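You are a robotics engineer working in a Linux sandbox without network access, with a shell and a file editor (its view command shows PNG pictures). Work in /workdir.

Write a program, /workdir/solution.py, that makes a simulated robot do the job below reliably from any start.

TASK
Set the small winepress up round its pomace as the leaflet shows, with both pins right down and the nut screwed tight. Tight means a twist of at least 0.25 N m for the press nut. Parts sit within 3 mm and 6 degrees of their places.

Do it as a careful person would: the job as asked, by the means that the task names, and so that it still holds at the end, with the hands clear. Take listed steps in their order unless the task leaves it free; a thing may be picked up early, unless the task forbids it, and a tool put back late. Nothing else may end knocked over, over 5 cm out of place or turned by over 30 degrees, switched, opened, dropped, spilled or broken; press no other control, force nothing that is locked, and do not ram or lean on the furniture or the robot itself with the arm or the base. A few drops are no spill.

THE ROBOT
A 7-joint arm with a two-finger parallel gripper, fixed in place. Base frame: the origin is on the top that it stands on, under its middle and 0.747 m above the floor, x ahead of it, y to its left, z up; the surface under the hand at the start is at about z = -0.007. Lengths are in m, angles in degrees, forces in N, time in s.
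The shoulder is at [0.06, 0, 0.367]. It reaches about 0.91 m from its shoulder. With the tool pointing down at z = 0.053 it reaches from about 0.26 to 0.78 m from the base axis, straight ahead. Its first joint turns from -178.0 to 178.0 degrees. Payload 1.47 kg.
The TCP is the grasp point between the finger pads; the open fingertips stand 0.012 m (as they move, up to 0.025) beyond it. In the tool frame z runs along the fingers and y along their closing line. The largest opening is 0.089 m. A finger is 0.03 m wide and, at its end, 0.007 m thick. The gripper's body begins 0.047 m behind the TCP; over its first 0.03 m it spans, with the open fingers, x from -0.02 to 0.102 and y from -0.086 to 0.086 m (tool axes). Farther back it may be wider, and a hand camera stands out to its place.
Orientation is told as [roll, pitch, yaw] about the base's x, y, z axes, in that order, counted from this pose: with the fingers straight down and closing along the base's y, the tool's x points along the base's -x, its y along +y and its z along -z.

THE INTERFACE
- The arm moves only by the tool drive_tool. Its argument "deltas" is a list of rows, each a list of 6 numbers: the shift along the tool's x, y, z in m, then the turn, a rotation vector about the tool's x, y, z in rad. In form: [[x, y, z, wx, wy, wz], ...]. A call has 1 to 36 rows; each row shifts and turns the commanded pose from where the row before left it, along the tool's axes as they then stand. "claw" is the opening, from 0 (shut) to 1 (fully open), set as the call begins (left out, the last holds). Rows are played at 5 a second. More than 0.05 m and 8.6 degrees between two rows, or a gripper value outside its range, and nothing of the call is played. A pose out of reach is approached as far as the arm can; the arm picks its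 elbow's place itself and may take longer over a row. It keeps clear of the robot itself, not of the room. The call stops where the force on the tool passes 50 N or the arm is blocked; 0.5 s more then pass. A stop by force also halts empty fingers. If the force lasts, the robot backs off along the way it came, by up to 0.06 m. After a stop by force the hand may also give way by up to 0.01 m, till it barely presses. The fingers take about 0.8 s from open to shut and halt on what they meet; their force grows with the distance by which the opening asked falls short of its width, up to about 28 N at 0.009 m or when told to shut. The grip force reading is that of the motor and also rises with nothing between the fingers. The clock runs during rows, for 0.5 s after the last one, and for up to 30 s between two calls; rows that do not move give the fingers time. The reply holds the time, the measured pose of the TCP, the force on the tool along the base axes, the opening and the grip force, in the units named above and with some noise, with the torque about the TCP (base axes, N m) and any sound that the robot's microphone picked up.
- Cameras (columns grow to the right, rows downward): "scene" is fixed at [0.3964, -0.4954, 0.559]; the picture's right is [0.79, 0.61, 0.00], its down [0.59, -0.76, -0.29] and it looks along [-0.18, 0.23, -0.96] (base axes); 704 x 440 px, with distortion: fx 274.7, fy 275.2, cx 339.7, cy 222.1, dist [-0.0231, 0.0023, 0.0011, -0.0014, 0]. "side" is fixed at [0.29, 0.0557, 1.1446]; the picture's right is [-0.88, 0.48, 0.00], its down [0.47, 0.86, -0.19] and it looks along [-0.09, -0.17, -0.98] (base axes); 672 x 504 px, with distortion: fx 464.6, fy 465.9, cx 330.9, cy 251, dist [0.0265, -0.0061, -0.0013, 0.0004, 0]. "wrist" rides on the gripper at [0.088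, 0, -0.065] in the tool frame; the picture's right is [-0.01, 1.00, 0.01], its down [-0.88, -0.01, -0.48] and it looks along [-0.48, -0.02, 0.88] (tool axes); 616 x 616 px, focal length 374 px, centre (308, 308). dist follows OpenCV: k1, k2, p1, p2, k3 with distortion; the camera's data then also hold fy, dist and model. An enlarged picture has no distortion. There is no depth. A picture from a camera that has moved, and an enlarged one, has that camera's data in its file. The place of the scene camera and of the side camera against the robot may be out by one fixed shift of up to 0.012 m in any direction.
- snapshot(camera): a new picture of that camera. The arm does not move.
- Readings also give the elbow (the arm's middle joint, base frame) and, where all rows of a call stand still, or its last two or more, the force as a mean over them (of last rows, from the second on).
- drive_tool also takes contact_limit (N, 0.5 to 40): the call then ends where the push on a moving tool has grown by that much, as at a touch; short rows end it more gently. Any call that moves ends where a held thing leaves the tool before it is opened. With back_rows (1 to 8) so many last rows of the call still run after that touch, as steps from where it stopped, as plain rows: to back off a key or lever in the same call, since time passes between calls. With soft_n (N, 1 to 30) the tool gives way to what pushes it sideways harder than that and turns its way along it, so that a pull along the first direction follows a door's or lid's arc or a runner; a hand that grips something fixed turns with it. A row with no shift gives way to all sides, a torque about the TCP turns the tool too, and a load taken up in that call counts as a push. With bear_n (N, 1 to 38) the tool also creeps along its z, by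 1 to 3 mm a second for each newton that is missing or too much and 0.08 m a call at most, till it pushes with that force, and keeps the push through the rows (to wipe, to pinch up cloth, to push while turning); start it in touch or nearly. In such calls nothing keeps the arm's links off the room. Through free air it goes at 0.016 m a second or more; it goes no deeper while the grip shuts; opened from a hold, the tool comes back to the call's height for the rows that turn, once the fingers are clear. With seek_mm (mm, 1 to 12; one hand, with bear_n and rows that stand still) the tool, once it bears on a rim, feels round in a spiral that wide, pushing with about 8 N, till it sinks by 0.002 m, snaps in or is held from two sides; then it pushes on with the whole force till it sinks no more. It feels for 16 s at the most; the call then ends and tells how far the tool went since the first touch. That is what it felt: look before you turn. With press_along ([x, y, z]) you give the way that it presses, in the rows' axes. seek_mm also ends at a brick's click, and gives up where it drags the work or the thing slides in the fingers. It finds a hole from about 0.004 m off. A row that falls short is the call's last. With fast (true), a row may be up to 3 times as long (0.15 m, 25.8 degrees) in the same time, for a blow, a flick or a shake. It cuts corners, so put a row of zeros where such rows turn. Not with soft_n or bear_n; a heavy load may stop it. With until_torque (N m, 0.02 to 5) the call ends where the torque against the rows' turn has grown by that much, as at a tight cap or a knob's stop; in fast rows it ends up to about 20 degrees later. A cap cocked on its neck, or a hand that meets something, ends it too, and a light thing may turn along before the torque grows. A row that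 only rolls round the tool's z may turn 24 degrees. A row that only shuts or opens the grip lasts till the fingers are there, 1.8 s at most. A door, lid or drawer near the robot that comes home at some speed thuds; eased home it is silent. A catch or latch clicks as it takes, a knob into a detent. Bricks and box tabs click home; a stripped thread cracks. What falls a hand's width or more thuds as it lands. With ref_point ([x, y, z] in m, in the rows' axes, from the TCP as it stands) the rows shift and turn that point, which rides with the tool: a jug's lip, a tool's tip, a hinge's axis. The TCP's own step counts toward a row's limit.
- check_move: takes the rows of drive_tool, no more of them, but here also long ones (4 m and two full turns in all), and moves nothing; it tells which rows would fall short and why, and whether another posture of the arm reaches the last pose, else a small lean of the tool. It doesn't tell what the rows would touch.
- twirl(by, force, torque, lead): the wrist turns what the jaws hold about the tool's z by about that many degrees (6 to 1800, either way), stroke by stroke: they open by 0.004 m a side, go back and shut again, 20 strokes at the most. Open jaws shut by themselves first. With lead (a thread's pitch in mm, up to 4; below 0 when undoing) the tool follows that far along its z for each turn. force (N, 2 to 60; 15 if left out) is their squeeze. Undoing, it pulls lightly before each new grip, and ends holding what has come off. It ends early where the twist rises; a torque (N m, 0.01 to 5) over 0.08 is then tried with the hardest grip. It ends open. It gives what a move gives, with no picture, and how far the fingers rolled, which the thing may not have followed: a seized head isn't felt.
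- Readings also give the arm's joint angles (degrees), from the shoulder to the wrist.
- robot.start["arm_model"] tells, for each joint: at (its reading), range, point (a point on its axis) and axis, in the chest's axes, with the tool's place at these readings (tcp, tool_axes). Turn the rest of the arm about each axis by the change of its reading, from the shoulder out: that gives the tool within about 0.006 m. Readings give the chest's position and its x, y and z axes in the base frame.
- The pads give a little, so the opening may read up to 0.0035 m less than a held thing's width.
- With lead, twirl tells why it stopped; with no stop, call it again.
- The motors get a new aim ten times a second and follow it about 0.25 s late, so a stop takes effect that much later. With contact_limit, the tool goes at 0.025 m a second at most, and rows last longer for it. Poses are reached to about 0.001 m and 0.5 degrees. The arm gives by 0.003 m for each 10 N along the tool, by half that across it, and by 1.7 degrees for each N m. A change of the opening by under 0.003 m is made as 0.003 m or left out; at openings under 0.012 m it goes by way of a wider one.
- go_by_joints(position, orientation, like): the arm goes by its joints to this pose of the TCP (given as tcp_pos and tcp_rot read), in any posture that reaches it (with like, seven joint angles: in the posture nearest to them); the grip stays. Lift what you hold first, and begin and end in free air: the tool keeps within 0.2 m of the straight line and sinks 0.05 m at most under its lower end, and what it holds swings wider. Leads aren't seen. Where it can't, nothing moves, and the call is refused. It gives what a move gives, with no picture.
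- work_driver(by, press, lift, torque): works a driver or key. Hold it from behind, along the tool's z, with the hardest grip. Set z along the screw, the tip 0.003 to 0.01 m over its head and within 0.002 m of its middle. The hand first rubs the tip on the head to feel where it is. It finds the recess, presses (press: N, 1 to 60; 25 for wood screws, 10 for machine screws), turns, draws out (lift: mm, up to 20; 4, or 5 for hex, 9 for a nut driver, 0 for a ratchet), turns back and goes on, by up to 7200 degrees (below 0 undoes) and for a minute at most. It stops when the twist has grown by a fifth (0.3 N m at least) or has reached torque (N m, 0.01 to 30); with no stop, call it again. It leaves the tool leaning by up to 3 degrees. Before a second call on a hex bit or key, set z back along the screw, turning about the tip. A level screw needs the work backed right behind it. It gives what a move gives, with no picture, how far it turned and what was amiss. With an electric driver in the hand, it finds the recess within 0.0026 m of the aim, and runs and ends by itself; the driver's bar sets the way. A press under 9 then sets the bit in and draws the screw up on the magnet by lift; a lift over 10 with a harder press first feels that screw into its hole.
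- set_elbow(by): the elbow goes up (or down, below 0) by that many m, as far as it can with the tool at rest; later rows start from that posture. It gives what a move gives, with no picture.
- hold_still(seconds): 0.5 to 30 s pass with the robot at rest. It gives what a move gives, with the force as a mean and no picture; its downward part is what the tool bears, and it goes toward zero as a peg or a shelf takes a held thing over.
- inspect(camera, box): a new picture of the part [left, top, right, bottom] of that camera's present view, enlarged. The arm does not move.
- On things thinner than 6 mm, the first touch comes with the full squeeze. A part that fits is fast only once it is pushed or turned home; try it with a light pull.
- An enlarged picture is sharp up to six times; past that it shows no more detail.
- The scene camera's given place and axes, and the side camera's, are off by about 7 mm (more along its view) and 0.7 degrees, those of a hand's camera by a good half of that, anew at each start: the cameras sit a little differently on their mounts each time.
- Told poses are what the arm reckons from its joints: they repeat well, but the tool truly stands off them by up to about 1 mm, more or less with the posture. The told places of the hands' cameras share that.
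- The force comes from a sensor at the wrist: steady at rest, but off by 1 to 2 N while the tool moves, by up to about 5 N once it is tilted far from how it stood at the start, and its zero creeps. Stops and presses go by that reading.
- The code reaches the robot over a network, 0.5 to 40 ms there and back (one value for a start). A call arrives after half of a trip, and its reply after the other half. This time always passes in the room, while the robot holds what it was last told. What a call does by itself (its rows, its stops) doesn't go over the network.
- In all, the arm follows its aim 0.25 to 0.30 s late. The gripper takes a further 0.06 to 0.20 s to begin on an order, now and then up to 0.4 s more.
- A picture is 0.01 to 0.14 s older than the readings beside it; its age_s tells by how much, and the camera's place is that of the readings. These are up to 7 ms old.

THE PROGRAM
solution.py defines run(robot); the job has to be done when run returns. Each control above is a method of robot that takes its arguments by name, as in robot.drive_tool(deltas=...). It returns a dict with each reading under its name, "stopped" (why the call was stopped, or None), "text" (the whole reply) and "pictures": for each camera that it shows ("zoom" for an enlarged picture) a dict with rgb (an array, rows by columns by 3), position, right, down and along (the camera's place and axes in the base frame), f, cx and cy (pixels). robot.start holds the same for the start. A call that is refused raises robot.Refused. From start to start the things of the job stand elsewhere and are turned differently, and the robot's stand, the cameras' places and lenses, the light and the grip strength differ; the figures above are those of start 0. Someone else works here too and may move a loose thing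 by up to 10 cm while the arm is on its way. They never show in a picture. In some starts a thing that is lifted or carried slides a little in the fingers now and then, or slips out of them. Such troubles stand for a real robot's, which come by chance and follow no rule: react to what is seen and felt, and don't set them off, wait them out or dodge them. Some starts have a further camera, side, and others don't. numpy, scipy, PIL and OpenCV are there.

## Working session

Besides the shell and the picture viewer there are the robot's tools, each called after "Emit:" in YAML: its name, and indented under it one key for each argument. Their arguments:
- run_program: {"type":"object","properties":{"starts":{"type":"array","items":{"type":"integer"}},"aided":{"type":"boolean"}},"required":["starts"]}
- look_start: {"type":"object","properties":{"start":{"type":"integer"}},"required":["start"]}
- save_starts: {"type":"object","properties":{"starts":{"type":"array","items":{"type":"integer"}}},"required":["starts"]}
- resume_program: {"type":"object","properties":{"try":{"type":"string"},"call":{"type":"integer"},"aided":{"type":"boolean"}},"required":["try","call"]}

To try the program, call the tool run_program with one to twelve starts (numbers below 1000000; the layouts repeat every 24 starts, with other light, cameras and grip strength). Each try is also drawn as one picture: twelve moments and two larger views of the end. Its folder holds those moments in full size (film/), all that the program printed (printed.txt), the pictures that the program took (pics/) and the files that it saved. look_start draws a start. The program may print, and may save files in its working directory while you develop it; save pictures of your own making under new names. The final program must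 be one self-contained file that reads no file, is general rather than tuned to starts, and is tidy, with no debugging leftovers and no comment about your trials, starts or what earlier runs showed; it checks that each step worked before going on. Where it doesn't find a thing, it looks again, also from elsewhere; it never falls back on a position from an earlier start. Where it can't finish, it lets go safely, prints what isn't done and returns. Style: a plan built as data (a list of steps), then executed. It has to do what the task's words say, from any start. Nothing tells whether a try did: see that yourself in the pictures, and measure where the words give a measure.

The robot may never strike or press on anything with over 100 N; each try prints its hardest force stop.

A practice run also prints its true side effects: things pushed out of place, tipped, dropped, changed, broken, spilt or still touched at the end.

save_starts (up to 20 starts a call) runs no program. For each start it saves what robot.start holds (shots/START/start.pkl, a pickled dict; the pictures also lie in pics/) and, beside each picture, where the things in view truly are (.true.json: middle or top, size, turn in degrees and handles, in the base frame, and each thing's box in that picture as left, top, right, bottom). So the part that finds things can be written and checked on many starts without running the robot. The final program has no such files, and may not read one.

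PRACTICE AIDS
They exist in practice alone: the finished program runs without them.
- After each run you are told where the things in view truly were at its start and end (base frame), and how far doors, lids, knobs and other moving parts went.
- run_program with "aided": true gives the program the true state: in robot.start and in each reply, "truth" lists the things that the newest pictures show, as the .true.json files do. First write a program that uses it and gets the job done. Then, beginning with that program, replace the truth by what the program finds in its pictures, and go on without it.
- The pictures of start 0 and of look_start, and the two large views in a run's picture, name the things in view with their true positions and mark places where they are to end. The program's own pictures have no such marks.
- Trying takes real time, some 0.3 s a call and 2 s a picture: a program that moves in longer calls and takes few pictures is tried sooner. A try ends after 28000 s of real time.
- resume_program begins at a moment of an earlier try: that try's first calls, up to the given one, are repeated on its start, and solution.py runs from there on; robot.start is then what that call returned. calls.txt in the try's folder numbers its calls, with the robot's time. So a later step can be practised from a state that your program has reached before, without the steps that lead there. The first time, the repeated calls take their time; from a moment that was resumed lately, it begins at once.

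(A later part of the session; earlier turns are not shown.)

```bash
cd /workdir && cat src/c_view.py src/e_arm.py dev/t5.py dev/lay.py dev/mont.py
```

```text
# ---------------------------------------------------------------- pictures

class View:
    """A picture of the hand camera, with the hand as it stood."""

    def __init__(self, picture, mount, tool=None, opening=None):
        self.rgb = np.ascontiguousarray(picture["rgb"], np.uint8)
        self.told = shift(*picture["position"])
        self.told[:3, :3] = Rotation.from_matrix(np.c_[picture["right"], picture["down"], picture["along"]]).as_matrix()
        self.pose = self.told @ mount
        self.focal = picture["f"]
        self.centre = np.array([picture["cx"], picture["cy"]]) - 0.5
        self.size = np.array(self.rgb.shape[1::-1])
        self.tool = tool
        self.screens = [] if tool is None else [(hand_hulls(opening)[:FINGER_HULLS + 1], tool)]
        self.lab = cv2.cvtColor(cv2.GaussianBlur(self.rgb.astype(np.float32) / 255, (0, 0), 0.7), cv2.COLOR_RGB2Lab)

    @property
    def eye(self):
        return self.pose[:3, 3]

    def project(self, points):
        local = (points - self.eye) @ self.pose[:3, :3]
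        return self.centre + self.focal * local[..., :2] / np.maximum(local[..., 2:], 1e-3)

    def on_level(self, pixels, z):
        """Where the rays through these pixels meet the level z."""
        rays = np.c_[(pixels - self.centre) / self.focal, np.ones(len(pixels))] @ self.pose[:3, :3].T
        return self.eye + rays * (z - self.eye[2]) / rays[:, 2:]

    def covers(self, pixels, border=4):
        return ((pixels > border) & (pixels < self.size - 1 - border)).all(-1)

    def colours(self, pixels):
        grid = np.asarray(pixels, np.float32).reshape(len(pixels), -1, 2)
        found = cv2.remap(self.lab, grid, None, cv2.INTER_LINEAR, borderMode=cv2.BORDER_REPLICATE)
        return found.reshape(*pixels.shape[:-1], 3)

    def plan(self, image, corner, cell, size):
        """The image laid out on the level through the corner: columns run along x, rows along y."""
        lens = np.array([[self.focal, 0, self.centre[0]], [0, self.focal, self.centre[1]], [0, 0, 1]])
        warp = lens @ self.pose[:3, :3].T @ np.c_[[cell, 0, 0], [0, cell, 0], corner - self.eye]
        return cv2.warpPerspective(image, warp, tuple(size), flags=cv2.INTER_LINEAR | cv2.WARP_INVERSE_MAP)

    def shows(self, shape, pose, local, others):
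        """Which of these points of a shape are in the picture and hidden by nothing."""
        points = apply(pose, local)
        seen = self.covers(self.project(points))
        seen[seen] = ~hidden(shape.hulls, local[seen], apply(inverse(pose), self.eye))
        sight = apply(pose, shape.middle) - self.eye
        screens = list(self.screens)
        for other, place in others:
            towards = apply(place, other.middle) - self.eye
            share = np.clip(towards @ sight / (sight @ sight), 0, 1)
            if norm(towards - share * sight) < other.radius + share * shape.radius:
                screens.append((other.hulls, place))
        for hulls, place in screens:
            back = inverse(place)
            seen[seen] = ~hidden(hulls, apply(back, points[seen]), apply(back, self.eye), 0.5 * MM)
        return seen

    def edges(self, shape, pose, others=()):
        """Indices of the shape's edge samples that can be seen."""
        facing = np.flatnonzero(shape.outline(apply(inverse(pose), self.eye))[0])
        return facing[self.shows(shape, pose, shape.points[facing], others)]

    def probe(self, shape, pose, index, reach):
        """Edge samples as pixels, with their normals, their weights and the contrast across each."""
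        points = apply(pose, shape.points[index])
        pixels = self.project(points)
        run = self.project(points + shape.tangents[index] @ pose[:3, :3].T * shape.lengths[index, None]) - pixels
        along = unit(run)
        across = along[:, ::-1] * [1, -1]
        line = pixels[:, None] + np.arange(-reach - 1, reach + 1.25, 0.5)[:, None] * across[:, None]
        before, on, after = (self.colours(line + k * along[:, None]) for k in (-1.5, 0, 1.5))
        profile = (before + on + after) / 3
        contrast = norm(profile[:, 2:] - profile[:, :-2]) - norm(after - before)[:, 1:-1] / 3
        return pixels, across, np.minimum(norm(run) / 4, 1.5), np.maximum(contrast, 0)

    def match(self, shape, pose, index, reach):
        """For edge samples: the pixel of the likeliest edge near each, its normal and its weight."""
        pixels, across, weights, contrast = self.probe(shape, pose, index, reach)
        offsets = np.arange(-reach, reach + 0.25, 0.5)
        low, mid, high = contrast[:, :-2], contrast[:, 1:-1], contrast[:, 2:]
        merit = np.where((mid >= low) & (mid > high) & (mid > 0.8), mid / (mid + 5), 0)
        pick = np.arange(len(index)), (merit * np.exp(-0.7 * (offsets / reach) ** 2)).argmax(1)
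        fine = 0.25 * (high - low)[pick] / np.maximum((2 * mid - low - high)[pick], 1e-6)
        found = offsets[pick[1]] + np.clip(fine, -0.25, 0.25)
        return pixels + found[:, None] * across, across, weights * merit[pick]


def fit(shape, pose, views, freedom, others=(), reaches=(8, 5, 3, 2, 1.5), frame=None):
    """Moves a pose till the shape's edges lie on those of the pictures.

    freedom gives the likely error of the pose (3 x mm, 3 x degrees) in the frame's axes;
    without a frame these are the robot's axes, put at the shape's middle.
    """
    frame = shift(*apply(pose, shape.middle)) if frame is None else frame
    scale = np.r_[np.array(freedom[:3]) * MM, np.radians(freedom[3:])]
    local, state = inverse(frame) @ pose, np.zeros(6)
    for count, reach in enumerate(reaches):
        if count % 2 == 0:
            seen = [(view, view.edges(shape, pose, others)) for view in views]
        slopes, misses, weights = [], [], []
        for view, index in seen:
            if len(index) < 8:
                continue
            found, across, weight = view.match(shape, pose, index, reach)
            here = view.project(apply(pose, shape.points[index]))
            nudged = [frame @ from_twist((state + 0.01 * axis) * scale) @ local for axis in np.eye(6)]
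            slopes.append(np.array([((view.project(apply(p, shape.points[index])) - here) * across).sum(1) / 0.01
                                    for p in nudged]).T)
            misses.append(((found - here) * across).sum(1))
            weights.append(weight)
        if not slopes:
            break
        slope, miss, weight = np.vstack(slopes), np.concatenate(misses), np.concatenate(weights)
        step = np.zeros(6)
        for width in (1.0, 0.6, 0.4, 0.3, 0.3):
            trust = 0.5 * weight / (1 + ((miss - slope @ step) / (width * reach)) ** 2)
            step = np.linalg.solve((slope.T * trust) @ slope + np.eye(6), (slope.T * trust) @ miss - state)
        state += step
        pose = frame @ from_twist(state * scale) @ local
    return pose


def support(shape, pose, views, others=()):
    """The share of the shape's visible edges that the pictures show."""
    met = total = 0.0
    for view in views:
        index = view.edges(shape, pose, others)
        if len(index) < 8:
            continue
        slack = np.clip(round(1.2 * MM * view.focal / norm(apply(pose, shape.middle) - view.eye)) / 2, 1, 3)
        _, _, weights, contrast = view.probe(shape, pose, index, slack)
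        low, mid, high = contrast[:, :-2], contrast[:, 1:-1], contrast[:, 2:]
        peak = np.where((mid >= low) & (mid > high), mid, 0).max(1)
        weights = weights * np.where(shape.outline(apply(inverse(pose), view.eye))[1][index], 1.0, 0.5)
        met += weights @ np.clip((peak - 0.7) / 2.3, 0, 1)
        total += weights.sum()
    return met / (total + 2)


# ---------------------------------------------------------------- the arm

class Kinematics:
    """The arm's chain of joints, from the model that the robot gives."""

    def __init__(self, start):
        model, chest = start["arm_model"], np.array(start["chest position"])
        self.zero = np.radians(model["at"])
        self.limits = np.radians(np.array(model["range"]) + [6, -6]).T
        self.pivots, self.axes = np.array(model["point"]) + chest, unit(np.array(model["axis"]))
        self.tool = shift(*(model["tcp"] + chest))
        self.tool[:3, :3] = np.transpose(model["tool_axes"])
        self.shoulder = self.pivots[0]

    def forward(self, joints):
        """Tool poses, joint places and joint axes for rows of joint angles."""
        chain = np.tile(np.eye(4), (len(joints), 1, 1))
        pivots, axes = [], []
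        for angles, pivot, axis in zip((joints - self.zero).T, self.pivots, self.axes):
            pivots.append(chain[:, :3, :3] @ pivot + chain[:, :3, 3])
            axes.append(chain[:, :3, :3] @ axis)
            link = np.tile(np.eye(4), (len(joints), 1, 1))
            link[:, :3, :3] = Rotation.from_rotvec(np.outer(angles, axis)).as_matrix()
            link[:, :3, 3] = pivot - link[:, :3, :3] @ pivot
            chain = chain @ link
        return chain @ self.tool, np.stack(pivots, 1), np.stack(axes, 1)

    def solve(self, poses):
        """Elbow-up joint angles for these tool poses, whether they reach them, and the joints' places."""
        poses = np.array(poses)
        polar = np.radians([self.to_polar(pose)[[0, 5]] for pose in poses])
        joints = np.c_[polar[:, 0], np.tile([0.2, 0, 1.8, 0, 1.0], (len(poses), 1)), -polar[:, 1]]
        for count in range(28):
            tools, pivots, axes = self.forward(joints)
            turns = Rotation.from_matrix(poses[:, :3, :3] @ tools[:, :3, :3].transpose(0, 2, 1)).as_rotvec()
            miss = np.c_[poses[:, :3, 3] - tools[:, :3, 3], 0.3 * turns][..., None]
            effect = np.concatenate([np.cross(axes, tools[:, None, :3, 3] - pivots), 0.3 * axes], 2)
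            ease = (joints * [0, 0, -0.3, 0, -0.1, 0, 0] * (count < 18))[..., None]
            cause = effect.transpose(0, 2, 1)
            step = (ease + effect @ np.linalg.solve(cause @ effect + 2e-4 * np.eye(6), miss - cause @ ease))[..., 0]
            joints = np.clip(joints + step / np.maximum(1, np.abs(step).max(1, keepdims=True) / 0.4), *self.limits)
        stretch = norm(pivots[:, 5] - self.shoulder) / (norm(pivots[:, 3] - self.shoulder) + norm(pivots[:, 5] - pivots[:, 3]))
        return np.degrees(joints), (norm(miss[..., 0]) < MM) & (stretch < 0.988), pivots

    def to_polar(self, pose):
        """A tool pose as bearing, distance and height about the first joint, then lean (2) and spin."""
        out = pose[:3, 3] - self.shoulder
        upright = turn("z", -bearing(out)) @ pose @ DOWN
        lean = unit(np.cross([0, 0, 1], upright[:3, 2])) * np.radians(tilt_of(upright))
        spin = wrap(yaw_of(from_twist(np.r_[0, 0, 0, -lean]) @ upright) - 180)
        return np.array([bearing(out), norm(out[:2]), pose[2, 3], *np.degrees(lean[:2]), spin])

    def from_polar(self, polar):
        angle, distance, height, side, forth, spin = polar
        return (shift(*self.shoulder[:2]) @ turn("z", angle) @ from_twist([distance, 0, height, *np.radians([side, forth, 0])])
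                @ turn("z", spin + 180) @ DOWN)

    def sweep(self, stations):
        """Tool poses, a row apart, that lead round the robot through these polar stations."""
        poses = []
        for a, b in zip(stations, stations[1:]):
            change = b - a
            length = norm([np.radians(change[0]) * max(a[1], b[1]), change[1], change[2]])
            angle = abs(change[0] + change[5]) + norm(change[3:5]) + abs(change[0]) * np.radians(max(norm(a[3:5]), norm(b[3:5])))
            count = int(np.ceil(max(length / 0.045, angle / 8.0) - 1e-6))
            poses += [self.from_polar(a + change * (k + 1) / count) for k in range(count)]
        return poses


def between(a, b, step=0.045, angle=8.4):
    """Poses on the straight way from a to b."""
    twist = to_twist(inverse(a) @ b)
    count = max(1, int(np.ceil(max(norm(twist[:3]) / step, np.degrees(norm(twist[3:])) / angle))))
    return [a @ from_twist(twist * (k + 1) / count) for k in range(count)]


class Arm:
    """Moves the tool and keeps track of its commanded pose."""

    def __init__(self, robot):
        self.robot = robot
        self.kinematics = Kinematics(robot.start)
        self.reading = robot.start
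        self.aim = self.tool
        self.mount = np.eye(4)

    @property
    def tool(self):
        pose = shift(*self.reading["tcp_pos"])
        pose[:3, :3] = Rotation.from_euler("xyz", self.reading["tcp_rot"], degrees=True).as_matrix()
        return pose @ DOWN

    @property
    def opening(self):
        return self.reading["opening"] / MM

    def look(self):
        picture = self.robot.snapshot(camera="wrist")["pictures"]["wrist"]
        return View(picture, self.mount, self.tool, round(self.opening))

    def follow(self, poses, opening=None, rest=0, **options):
        """Drives through the poses; True if nothing stopped the tool."""
        if opening is not None:
            options["claw"] = float(np.clip(opening / WIDEST, 0, 1))
        poses = list(poses) + [poses[-1]] * rest
        for first in range(0, len(poses), 36):
            batch = poses[first:first + 36]
            rows = [to_twist(inverse(a) @ b).round(7).tolist() for a, b in zip([self.aim] + batch, batch)]
            self.reading = self.robot.drive_tool(deltas=rows, **options)
            lag = to_twist(inverse(batch[-1]) @ self.tool)
            gave_way = self.reading["stopped"] or {"soft_n", "bear_n"} & set(options)
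            self.aim = self.tool if gave_way else batch[-1] @ from_twist(lag * (0.4 if len(rows) > 8 else 0.0))
            if self.reading["stopped"]:
                return False
        return True

    def line(self, goal, step=0.045, **options):
        return self.follow(between(self.aim, goal, step), **options)

    def rise(self, height, step=0.02, **options):
        return self.line(shift(z=height) @ self.aim, step, **options)

    def set_fingers(self, opening):
        self.follow([self.aim], opening)

    def can_follow(self, poses):
        """Asks the robot whether it reaches these poses in turn."""
        poses = [poses[round(k)] for k in np.linspace(0, len(poses) - 1, min(len(poses), 36))]
        rows = [to_twist(inverse(a) @ b).tolist() for a, b in zip([self.aim] + poses, poses)]
        return "fall short" not in self.robot.check_move(deltas=rows)["text"]

    def take_posture(self, pose):
        """Goes to a pose in free air, with the elbow up."""
        joints = self.kinematics.solve([pose])[0][0]
        angles = Rotation.from_matrix((pose @ DOWN)[:3, :3]).as_euler("xyz", degrees=True)
        self.reading = self.robot.go_by_joints(position=pose[:3, 3].tolist(), orientation=angles.tolist(),
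                                               like=joints.tolist())
        self.aim = self.tool

import pickle
def run(robot):
    arm=Arm(robot); K=arm.kinematics; out=[]; TT={}
    def snap(tag):
        r=robot.snapshot(camera='wrist'); out.append((tag,r['pictures']['wrist'],arm.tool,round(arm.opening)))
        for t in r['truth']: TT[t['name'],tuple(np.round(t['centre'],2))]=t
    for t in robot.start['truth']: TT[t['name'],tuple(np.round(t['centre'],2))]=t
    out.append(('start',robot.start['pictures']['wrist'],arm.tool,89))
    arm.rise(0.48-arm.aim[2,3],0.045)
    S=[np.array([a,0.46,0.50,0,-27,0]) for a in (-88,-53,-18,17,52,87)]
    p=K.to_polar(arm.aim)
    if p[0]>0: S=S[::-1]
    arm.take_posture(K.from_polar([p[0],0.42,0.5,0,-27,0]))
    for s in S:
        arm.follow(K.sweep([K.to_polar(arm.aim),s]),rest=1); snap('survey')
    t=[t for t in TT.values() if t['name']=='press base'][0]
    B=shift(*t['centre'][:2],0.32)@turn('z',t['yaw'])@shift(0,-.0125)
    b=K.to_polar(B@DOWN)
    for lean,spin in [(-28,0),(0,-135),(0,-45),(0,45),(0,135)]:
        s=np.array([*b[:3],0,lean,spin])
        arm.follow(K.sweep([K.to_polar(arm.aim),s]),rest=1); snap('base')
    pickle.dump((out,list(TT.values())),open('survey.pkl','wb'))
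import pickle,json,glob
import numpy as np, cv2
def things(i):
  T={}
  for c in ['scene','side','wrist']:
    try:
      for t in json.load(open(f'/workdir/shots/{i}/pics/000_{c}.true.json'))['things']:
        T[(t['name'],tuple(t['centre']))]=t
    except FileNotFoundError: pass
  return list(T.values())
if __name__=='__main__':
  W=np.full((4*440,6*330,3),255,np.uint8)
  R={}
  for i in range(24):
    im=np.full((440,330,3),255,np.uint8)
    S=230
    P=lambda x,y:(int(70+x*S),int(220-y*S))
    for r in (0.26,0.78): cv2.circle(im,P(0,0),int(r*S),(200,200,200))
    cv2.circle(im,P(0,0),3,(0,0,0),-1)
    for t in things(i):
      R.setdefault(t['name'],[]).append((np.hypot(*t['centre'][:2]),np.degrees(np.arctan2(t['centre'][1],t['centre'][0])),t['foot_top_z'][0],tuple(t['size'])))
      a=np.radians(t['yaw']);c=np.array(t['centre'][:2]);M=np.array([[np.cos(a),-np.sin(a)],[np.sin(a),np.cos(a)]])
      q=[P(*(c+M@(np.array(s)*t['size'][:2]/2))) for s in [(1,1),(1,-1),(-1,-1),(-1,1)]]
      col={'press base':(0,0,255),'cage half':(0,128,255),'locking pin':(255,0,255),'half-moon board':(0,160,0),'press block':(200,160,0),'pressure plate':(100,100,100),'press nut':(0,0,128)}.get(t['name'],(255,0,0))
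      cv2.polylines(im,[np.array(q)],True,col,1)
    cv2.putText(im,str(i),(5,20),0,0.6,(0,0,0));cv2.rectangle(im,(0,0),(329,439),(0,0,0))
    W[(i//6)*440:(i//6+1)*440,(i%6)*330:(i%6+1)*330]=im
  cv2.imwrite('dev/lay.png',W)
  for k,v in R.items():
    print(k,len(v),'r',np.round(sorted(x[0] for x in v),2),'ang',round(min(x[1] for x in v)),round(max(x[1] for x in v)),'z',min(x[2] for x in v),max(x[2] for x in v),set(x[3] for x in v))
import sys,glob
from PIL import Image, ImageDraw
def mont(files,cols,w,out='/workdir/dev/a.png',rot=0):
    ims=[Image.open(f).convert('RGB').rotate(rot) for f in files]
    h=int(w*ims[0].height/ims[0].width)
    W=Image.new('RGB',(w*cols,h*((len(ims)+cols-1)//cols)))
    for i,m in enumerate(ims):
        m=m.resize((w,h),Image.LANCZOS); ImageDraw.Draw(m).text((3,3),files[i].split('/')[-1][:-4],fill=(255,255,0))
        W.paste(m,((i%cols)*w,(i//cols)*h))
    W.save(out)
if __name__=='__main__':
    mont(sys.argv[3:],int(sys.argv[1]),int(sys.argv[2]))
```

```bash
cd /workdir && ls runs && ls runs/011_start5 runs/011_start5/pics 2>/dev/null | head -50; python3 dev/mont.py 4 480 $(ls runs/011_start5/pics/*wrist.png | head -12); cat dev/dims.py | head -60
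```

```text
003_start2
004_start2
005_start2
007_start2
008_start2
009_start2
010_start0
010_start1
010_start2
010_start3
011_start10
011_start11
011_start12
011_start13
011_start14
011_start15
011_start4
011_start5
011_start6
011_start7
011_start8
011_start9
012_start16
012_start17
012_start18
012_start19
012_start20
012_start21
012_start22
012_start23
runs/011_start5:
calls.txt
film
film.png
pics
printed.txt
solution.py
survey.pkl

runs/011_start5/pics:
000_scene.json
000_scene.png
000_side.json
000_side.png
000_wrist.json
000_wrist.png
005_wrist.json
005_wrist.png
008_wrist.json
008_wrist.png
010_wrist.json
010_wrist.png
012_wrist.json
012_wrist.png
015_wrist.json
015_wrist.png
017_wrist.json
017_wrist.png
020_wrist.json
020_wrist.png
022_wrist.json
022_wrist.png
025_wrist.json
025_wrist.png
027_wrist.json
027_wrist.png
030_wrist.json
030_wrist.png
import sys; sys.path.insert(0,'/workdir/dev')
from meas import D,T,tz
exec(open('/workdir/src/a_geom.py').read()+open('/workdir/src/c_view.py').read())
np.set_printoptions(suppress=True,precision=2,linewidth=150)
def views(tag):
    out=[]
    for d in D:
        if d['tag']==tag and d['zoom']:
            v=View(d['cam'],np.eye(4)); v.pose=np.eye(4); v.pose[:3,:3]=d['R']; v.pose[:3,3]=d['P']; out.append(v)
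    return out
def cage(ri=60,ro=70,h=110,gi=9.6,go=11.3,lx=85,lr=8.5,hr=4,a0=25,a1=91,b0=34,b1=99,t=7):
    S=[('wood',apply(turn('z',10+20*k),np.vstack([box([ri],[-gi,gi],[0,h]),box([ro],[-go,go],[0,h])]))) for k in range(9)]
    L=[(lx,a0),(lx,a1),(-lx,b0),(-lx,b1)]
    return S+[('red',lathe([(lr,z-t),(lr,z)],x)) for x,z in L],[arc(hr,z,x,sides=12) for x,z in L]
def base(R=113,Ri=108.5,zr=58,zf=45,zb=40,pr=56,pz=112,pt=53,ptz=117,sr=7,sz=211,tr=4,tz=218,sx=85,kr=8.5,kh=4,kz=60,w=11,wi=8,ye=138):
    S=[('red',lathe([(R,zb),(R,zf)],sides=48)),('wood',lathe([(pr,zf),(pr,pz),(pt,ptz)],sides=24)),('steel',lathe([(sr,ptz),(sr,sz),(tr,tz)]))]
    S+=[('red',lathe([(kr,zf),(kr,kz)],x)) for x in (sx,-sx)]
    return S,[arc(r,zr,start=97,end=443,sides=48) for r in (R,Ri)]+[arc(kh,kz,x,sides=12) for x in (sx,-sx)]+[box([x],[114,ye],[zr]) for x in (w,-w,wi,-wi)]
def board(R=58,y0=1,h=15,nr=9,ky=37,kr=7,kz=42,tr=5,tz=45):
    a=np.degrees(np.arcsin(y0/R))
    return [('wood',np.vstack([arc(R,z,start=a,end=180-a,sides=18) for z in (0,h)])),('knob',lathe([(kr,h),(kr,kz),(tr,tz)],0,ky))],[arc(nr,h,start=10,end=170,sides=8)]
def block(a=12,b=39,h=34): return [('wood',box([-a,a],[-b,b],[0,h]))],[]
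def plate(R=48,h=6,r=16,H=28,hr=8): return [('steel',lathe([(R,0),(R,h)],sides=48)),('steel',lathe([(r,h),(r,H)],sides=24))],[arc(hr,H)]
def nut(r=15,H=30,hr=7,br=5,bz=20,bx=54.5,R=9):
    return [('red',lathe([(r,0),(r,H)],sides=24)),('red',apply(turn('y',90),lathe([(br,-bx),(br,bx)],-bz,sides=14)))]+[('red',ball(R,x,bz)) for x in (bx,-bx)],[arc(hr,H)]
def pin(r=3,z0=95,r0=6,z1=97,R=8,z2=116,r3=5.5,z3=119): return [('steel',lathe([(r,36),(r,z0)],sides=14)),('brass',lathe([(r0,z0),(R,z1),(R,z2),(r3,z3)]))],[]
def draw(v,shape,pose,others=(),col=(0,255,0),im=None):
    im=v.rgb[:,:,::-1].copy() if im is None else im
    for u in v.project(apply(pose,shape.points[v.edges(shape,pose,others)])): cv2.circle(im,(int(u[0]*16),int(u[1]*16)),12,col,-1,cv2.LINE_AA,4)
    return im
import inspect
def tune(fn,pose,V,fr=(5,5,.01,.01,.01,3),fixed=(),**init):
    P={k:float(p.default) for k,p in inspect.signature(fn).parameters.items()}; P.update(init); K=[k for k in P if k not in fixed]
    s=Shape(*fn(**P)); pose=fit(s,pose,V,fr,reaches=(14,10,6,4,3))
    for reach in (7,5,3,2.5,2):
        s=Shape(*fn(**P)); pose=fit(s,pose,V,fr,reaches=(reach,reach))
        poses=[fit(s,pose,[v],(.1,.1,.03,.01,.01,.01),reaches=(reach,reach)) for v in V]
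        I=[v.edges(s,p) for v,p in zip(V,poses)]; Mt=[v.match(s,p,i,reach) for v,p,i in zip(V,poses,I)]
        res=lambda pts:np.concatenate([((m[0]-v.project(apply(p,pts[i])))*m[1]).sum(1) for v,p,i,m in zip(V,poses,I,Mt)])
        r=res(s.points); w=np.concatenate([m[2] for m in Mt]); J=[]
        for k in K:
            t=Shape(*fn(**{**P,k:P[k]+.01})); j=cKDTree(t.points).query(s.points)[1]; d=t.points[j]-s.points
            d-=(d*s.tangents).sum(1)[:,None]*s.tangents; d[norm(d)>5e-5]=0
            J.append((r-res(s.points+d))/.01)
        J=np.array(J).T; x=np.zeros(len(K))
        for wd in (1,.6,.4,.3):
            W=w/(1+((r-J@x)/(wd*reach))**2); x=np.linalg.solve((J.T*W)@J+2*np.eye(len(K)),(J.T*W)@r)
        for k,d in zip(K,x): P[k]+=d
    s=Shape(*fn(**P))
    print(fn.__name__,{k:round(float(v),1) for k,v in P.items()},pose[:3,3]*1000,round(yaw_of(pose),1),round(support(s,pose,V),2))
    return [draw(v,s,p) for v,p in zip(V,poses)]
def tp(n,k,dy=0,flip=0,z=0):
    t=[t for t in T if t['name']==n][k]; return shift(*t['centre'][:2],tz+z)@turn('z',t['yaw']+flip)@shift(0,-dy*MM)
if __name__=='__main__':
    a=tune(cage,tp('cage half',0,32,180),views('cage half'))
    b=tune(base,tp('press base',0,12.5),views('base'))
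    c=tune(board,tp('half-moon board',1,29.5,180),views('half-moon board'))
    d=tune(block,tp('press block',0),views('press block'))
    e=tune(plate,tp('pressure plate',0),views('pressure plate'))
    f=tune(nut,tp('press nut',0),views('press nut')[:3])
```

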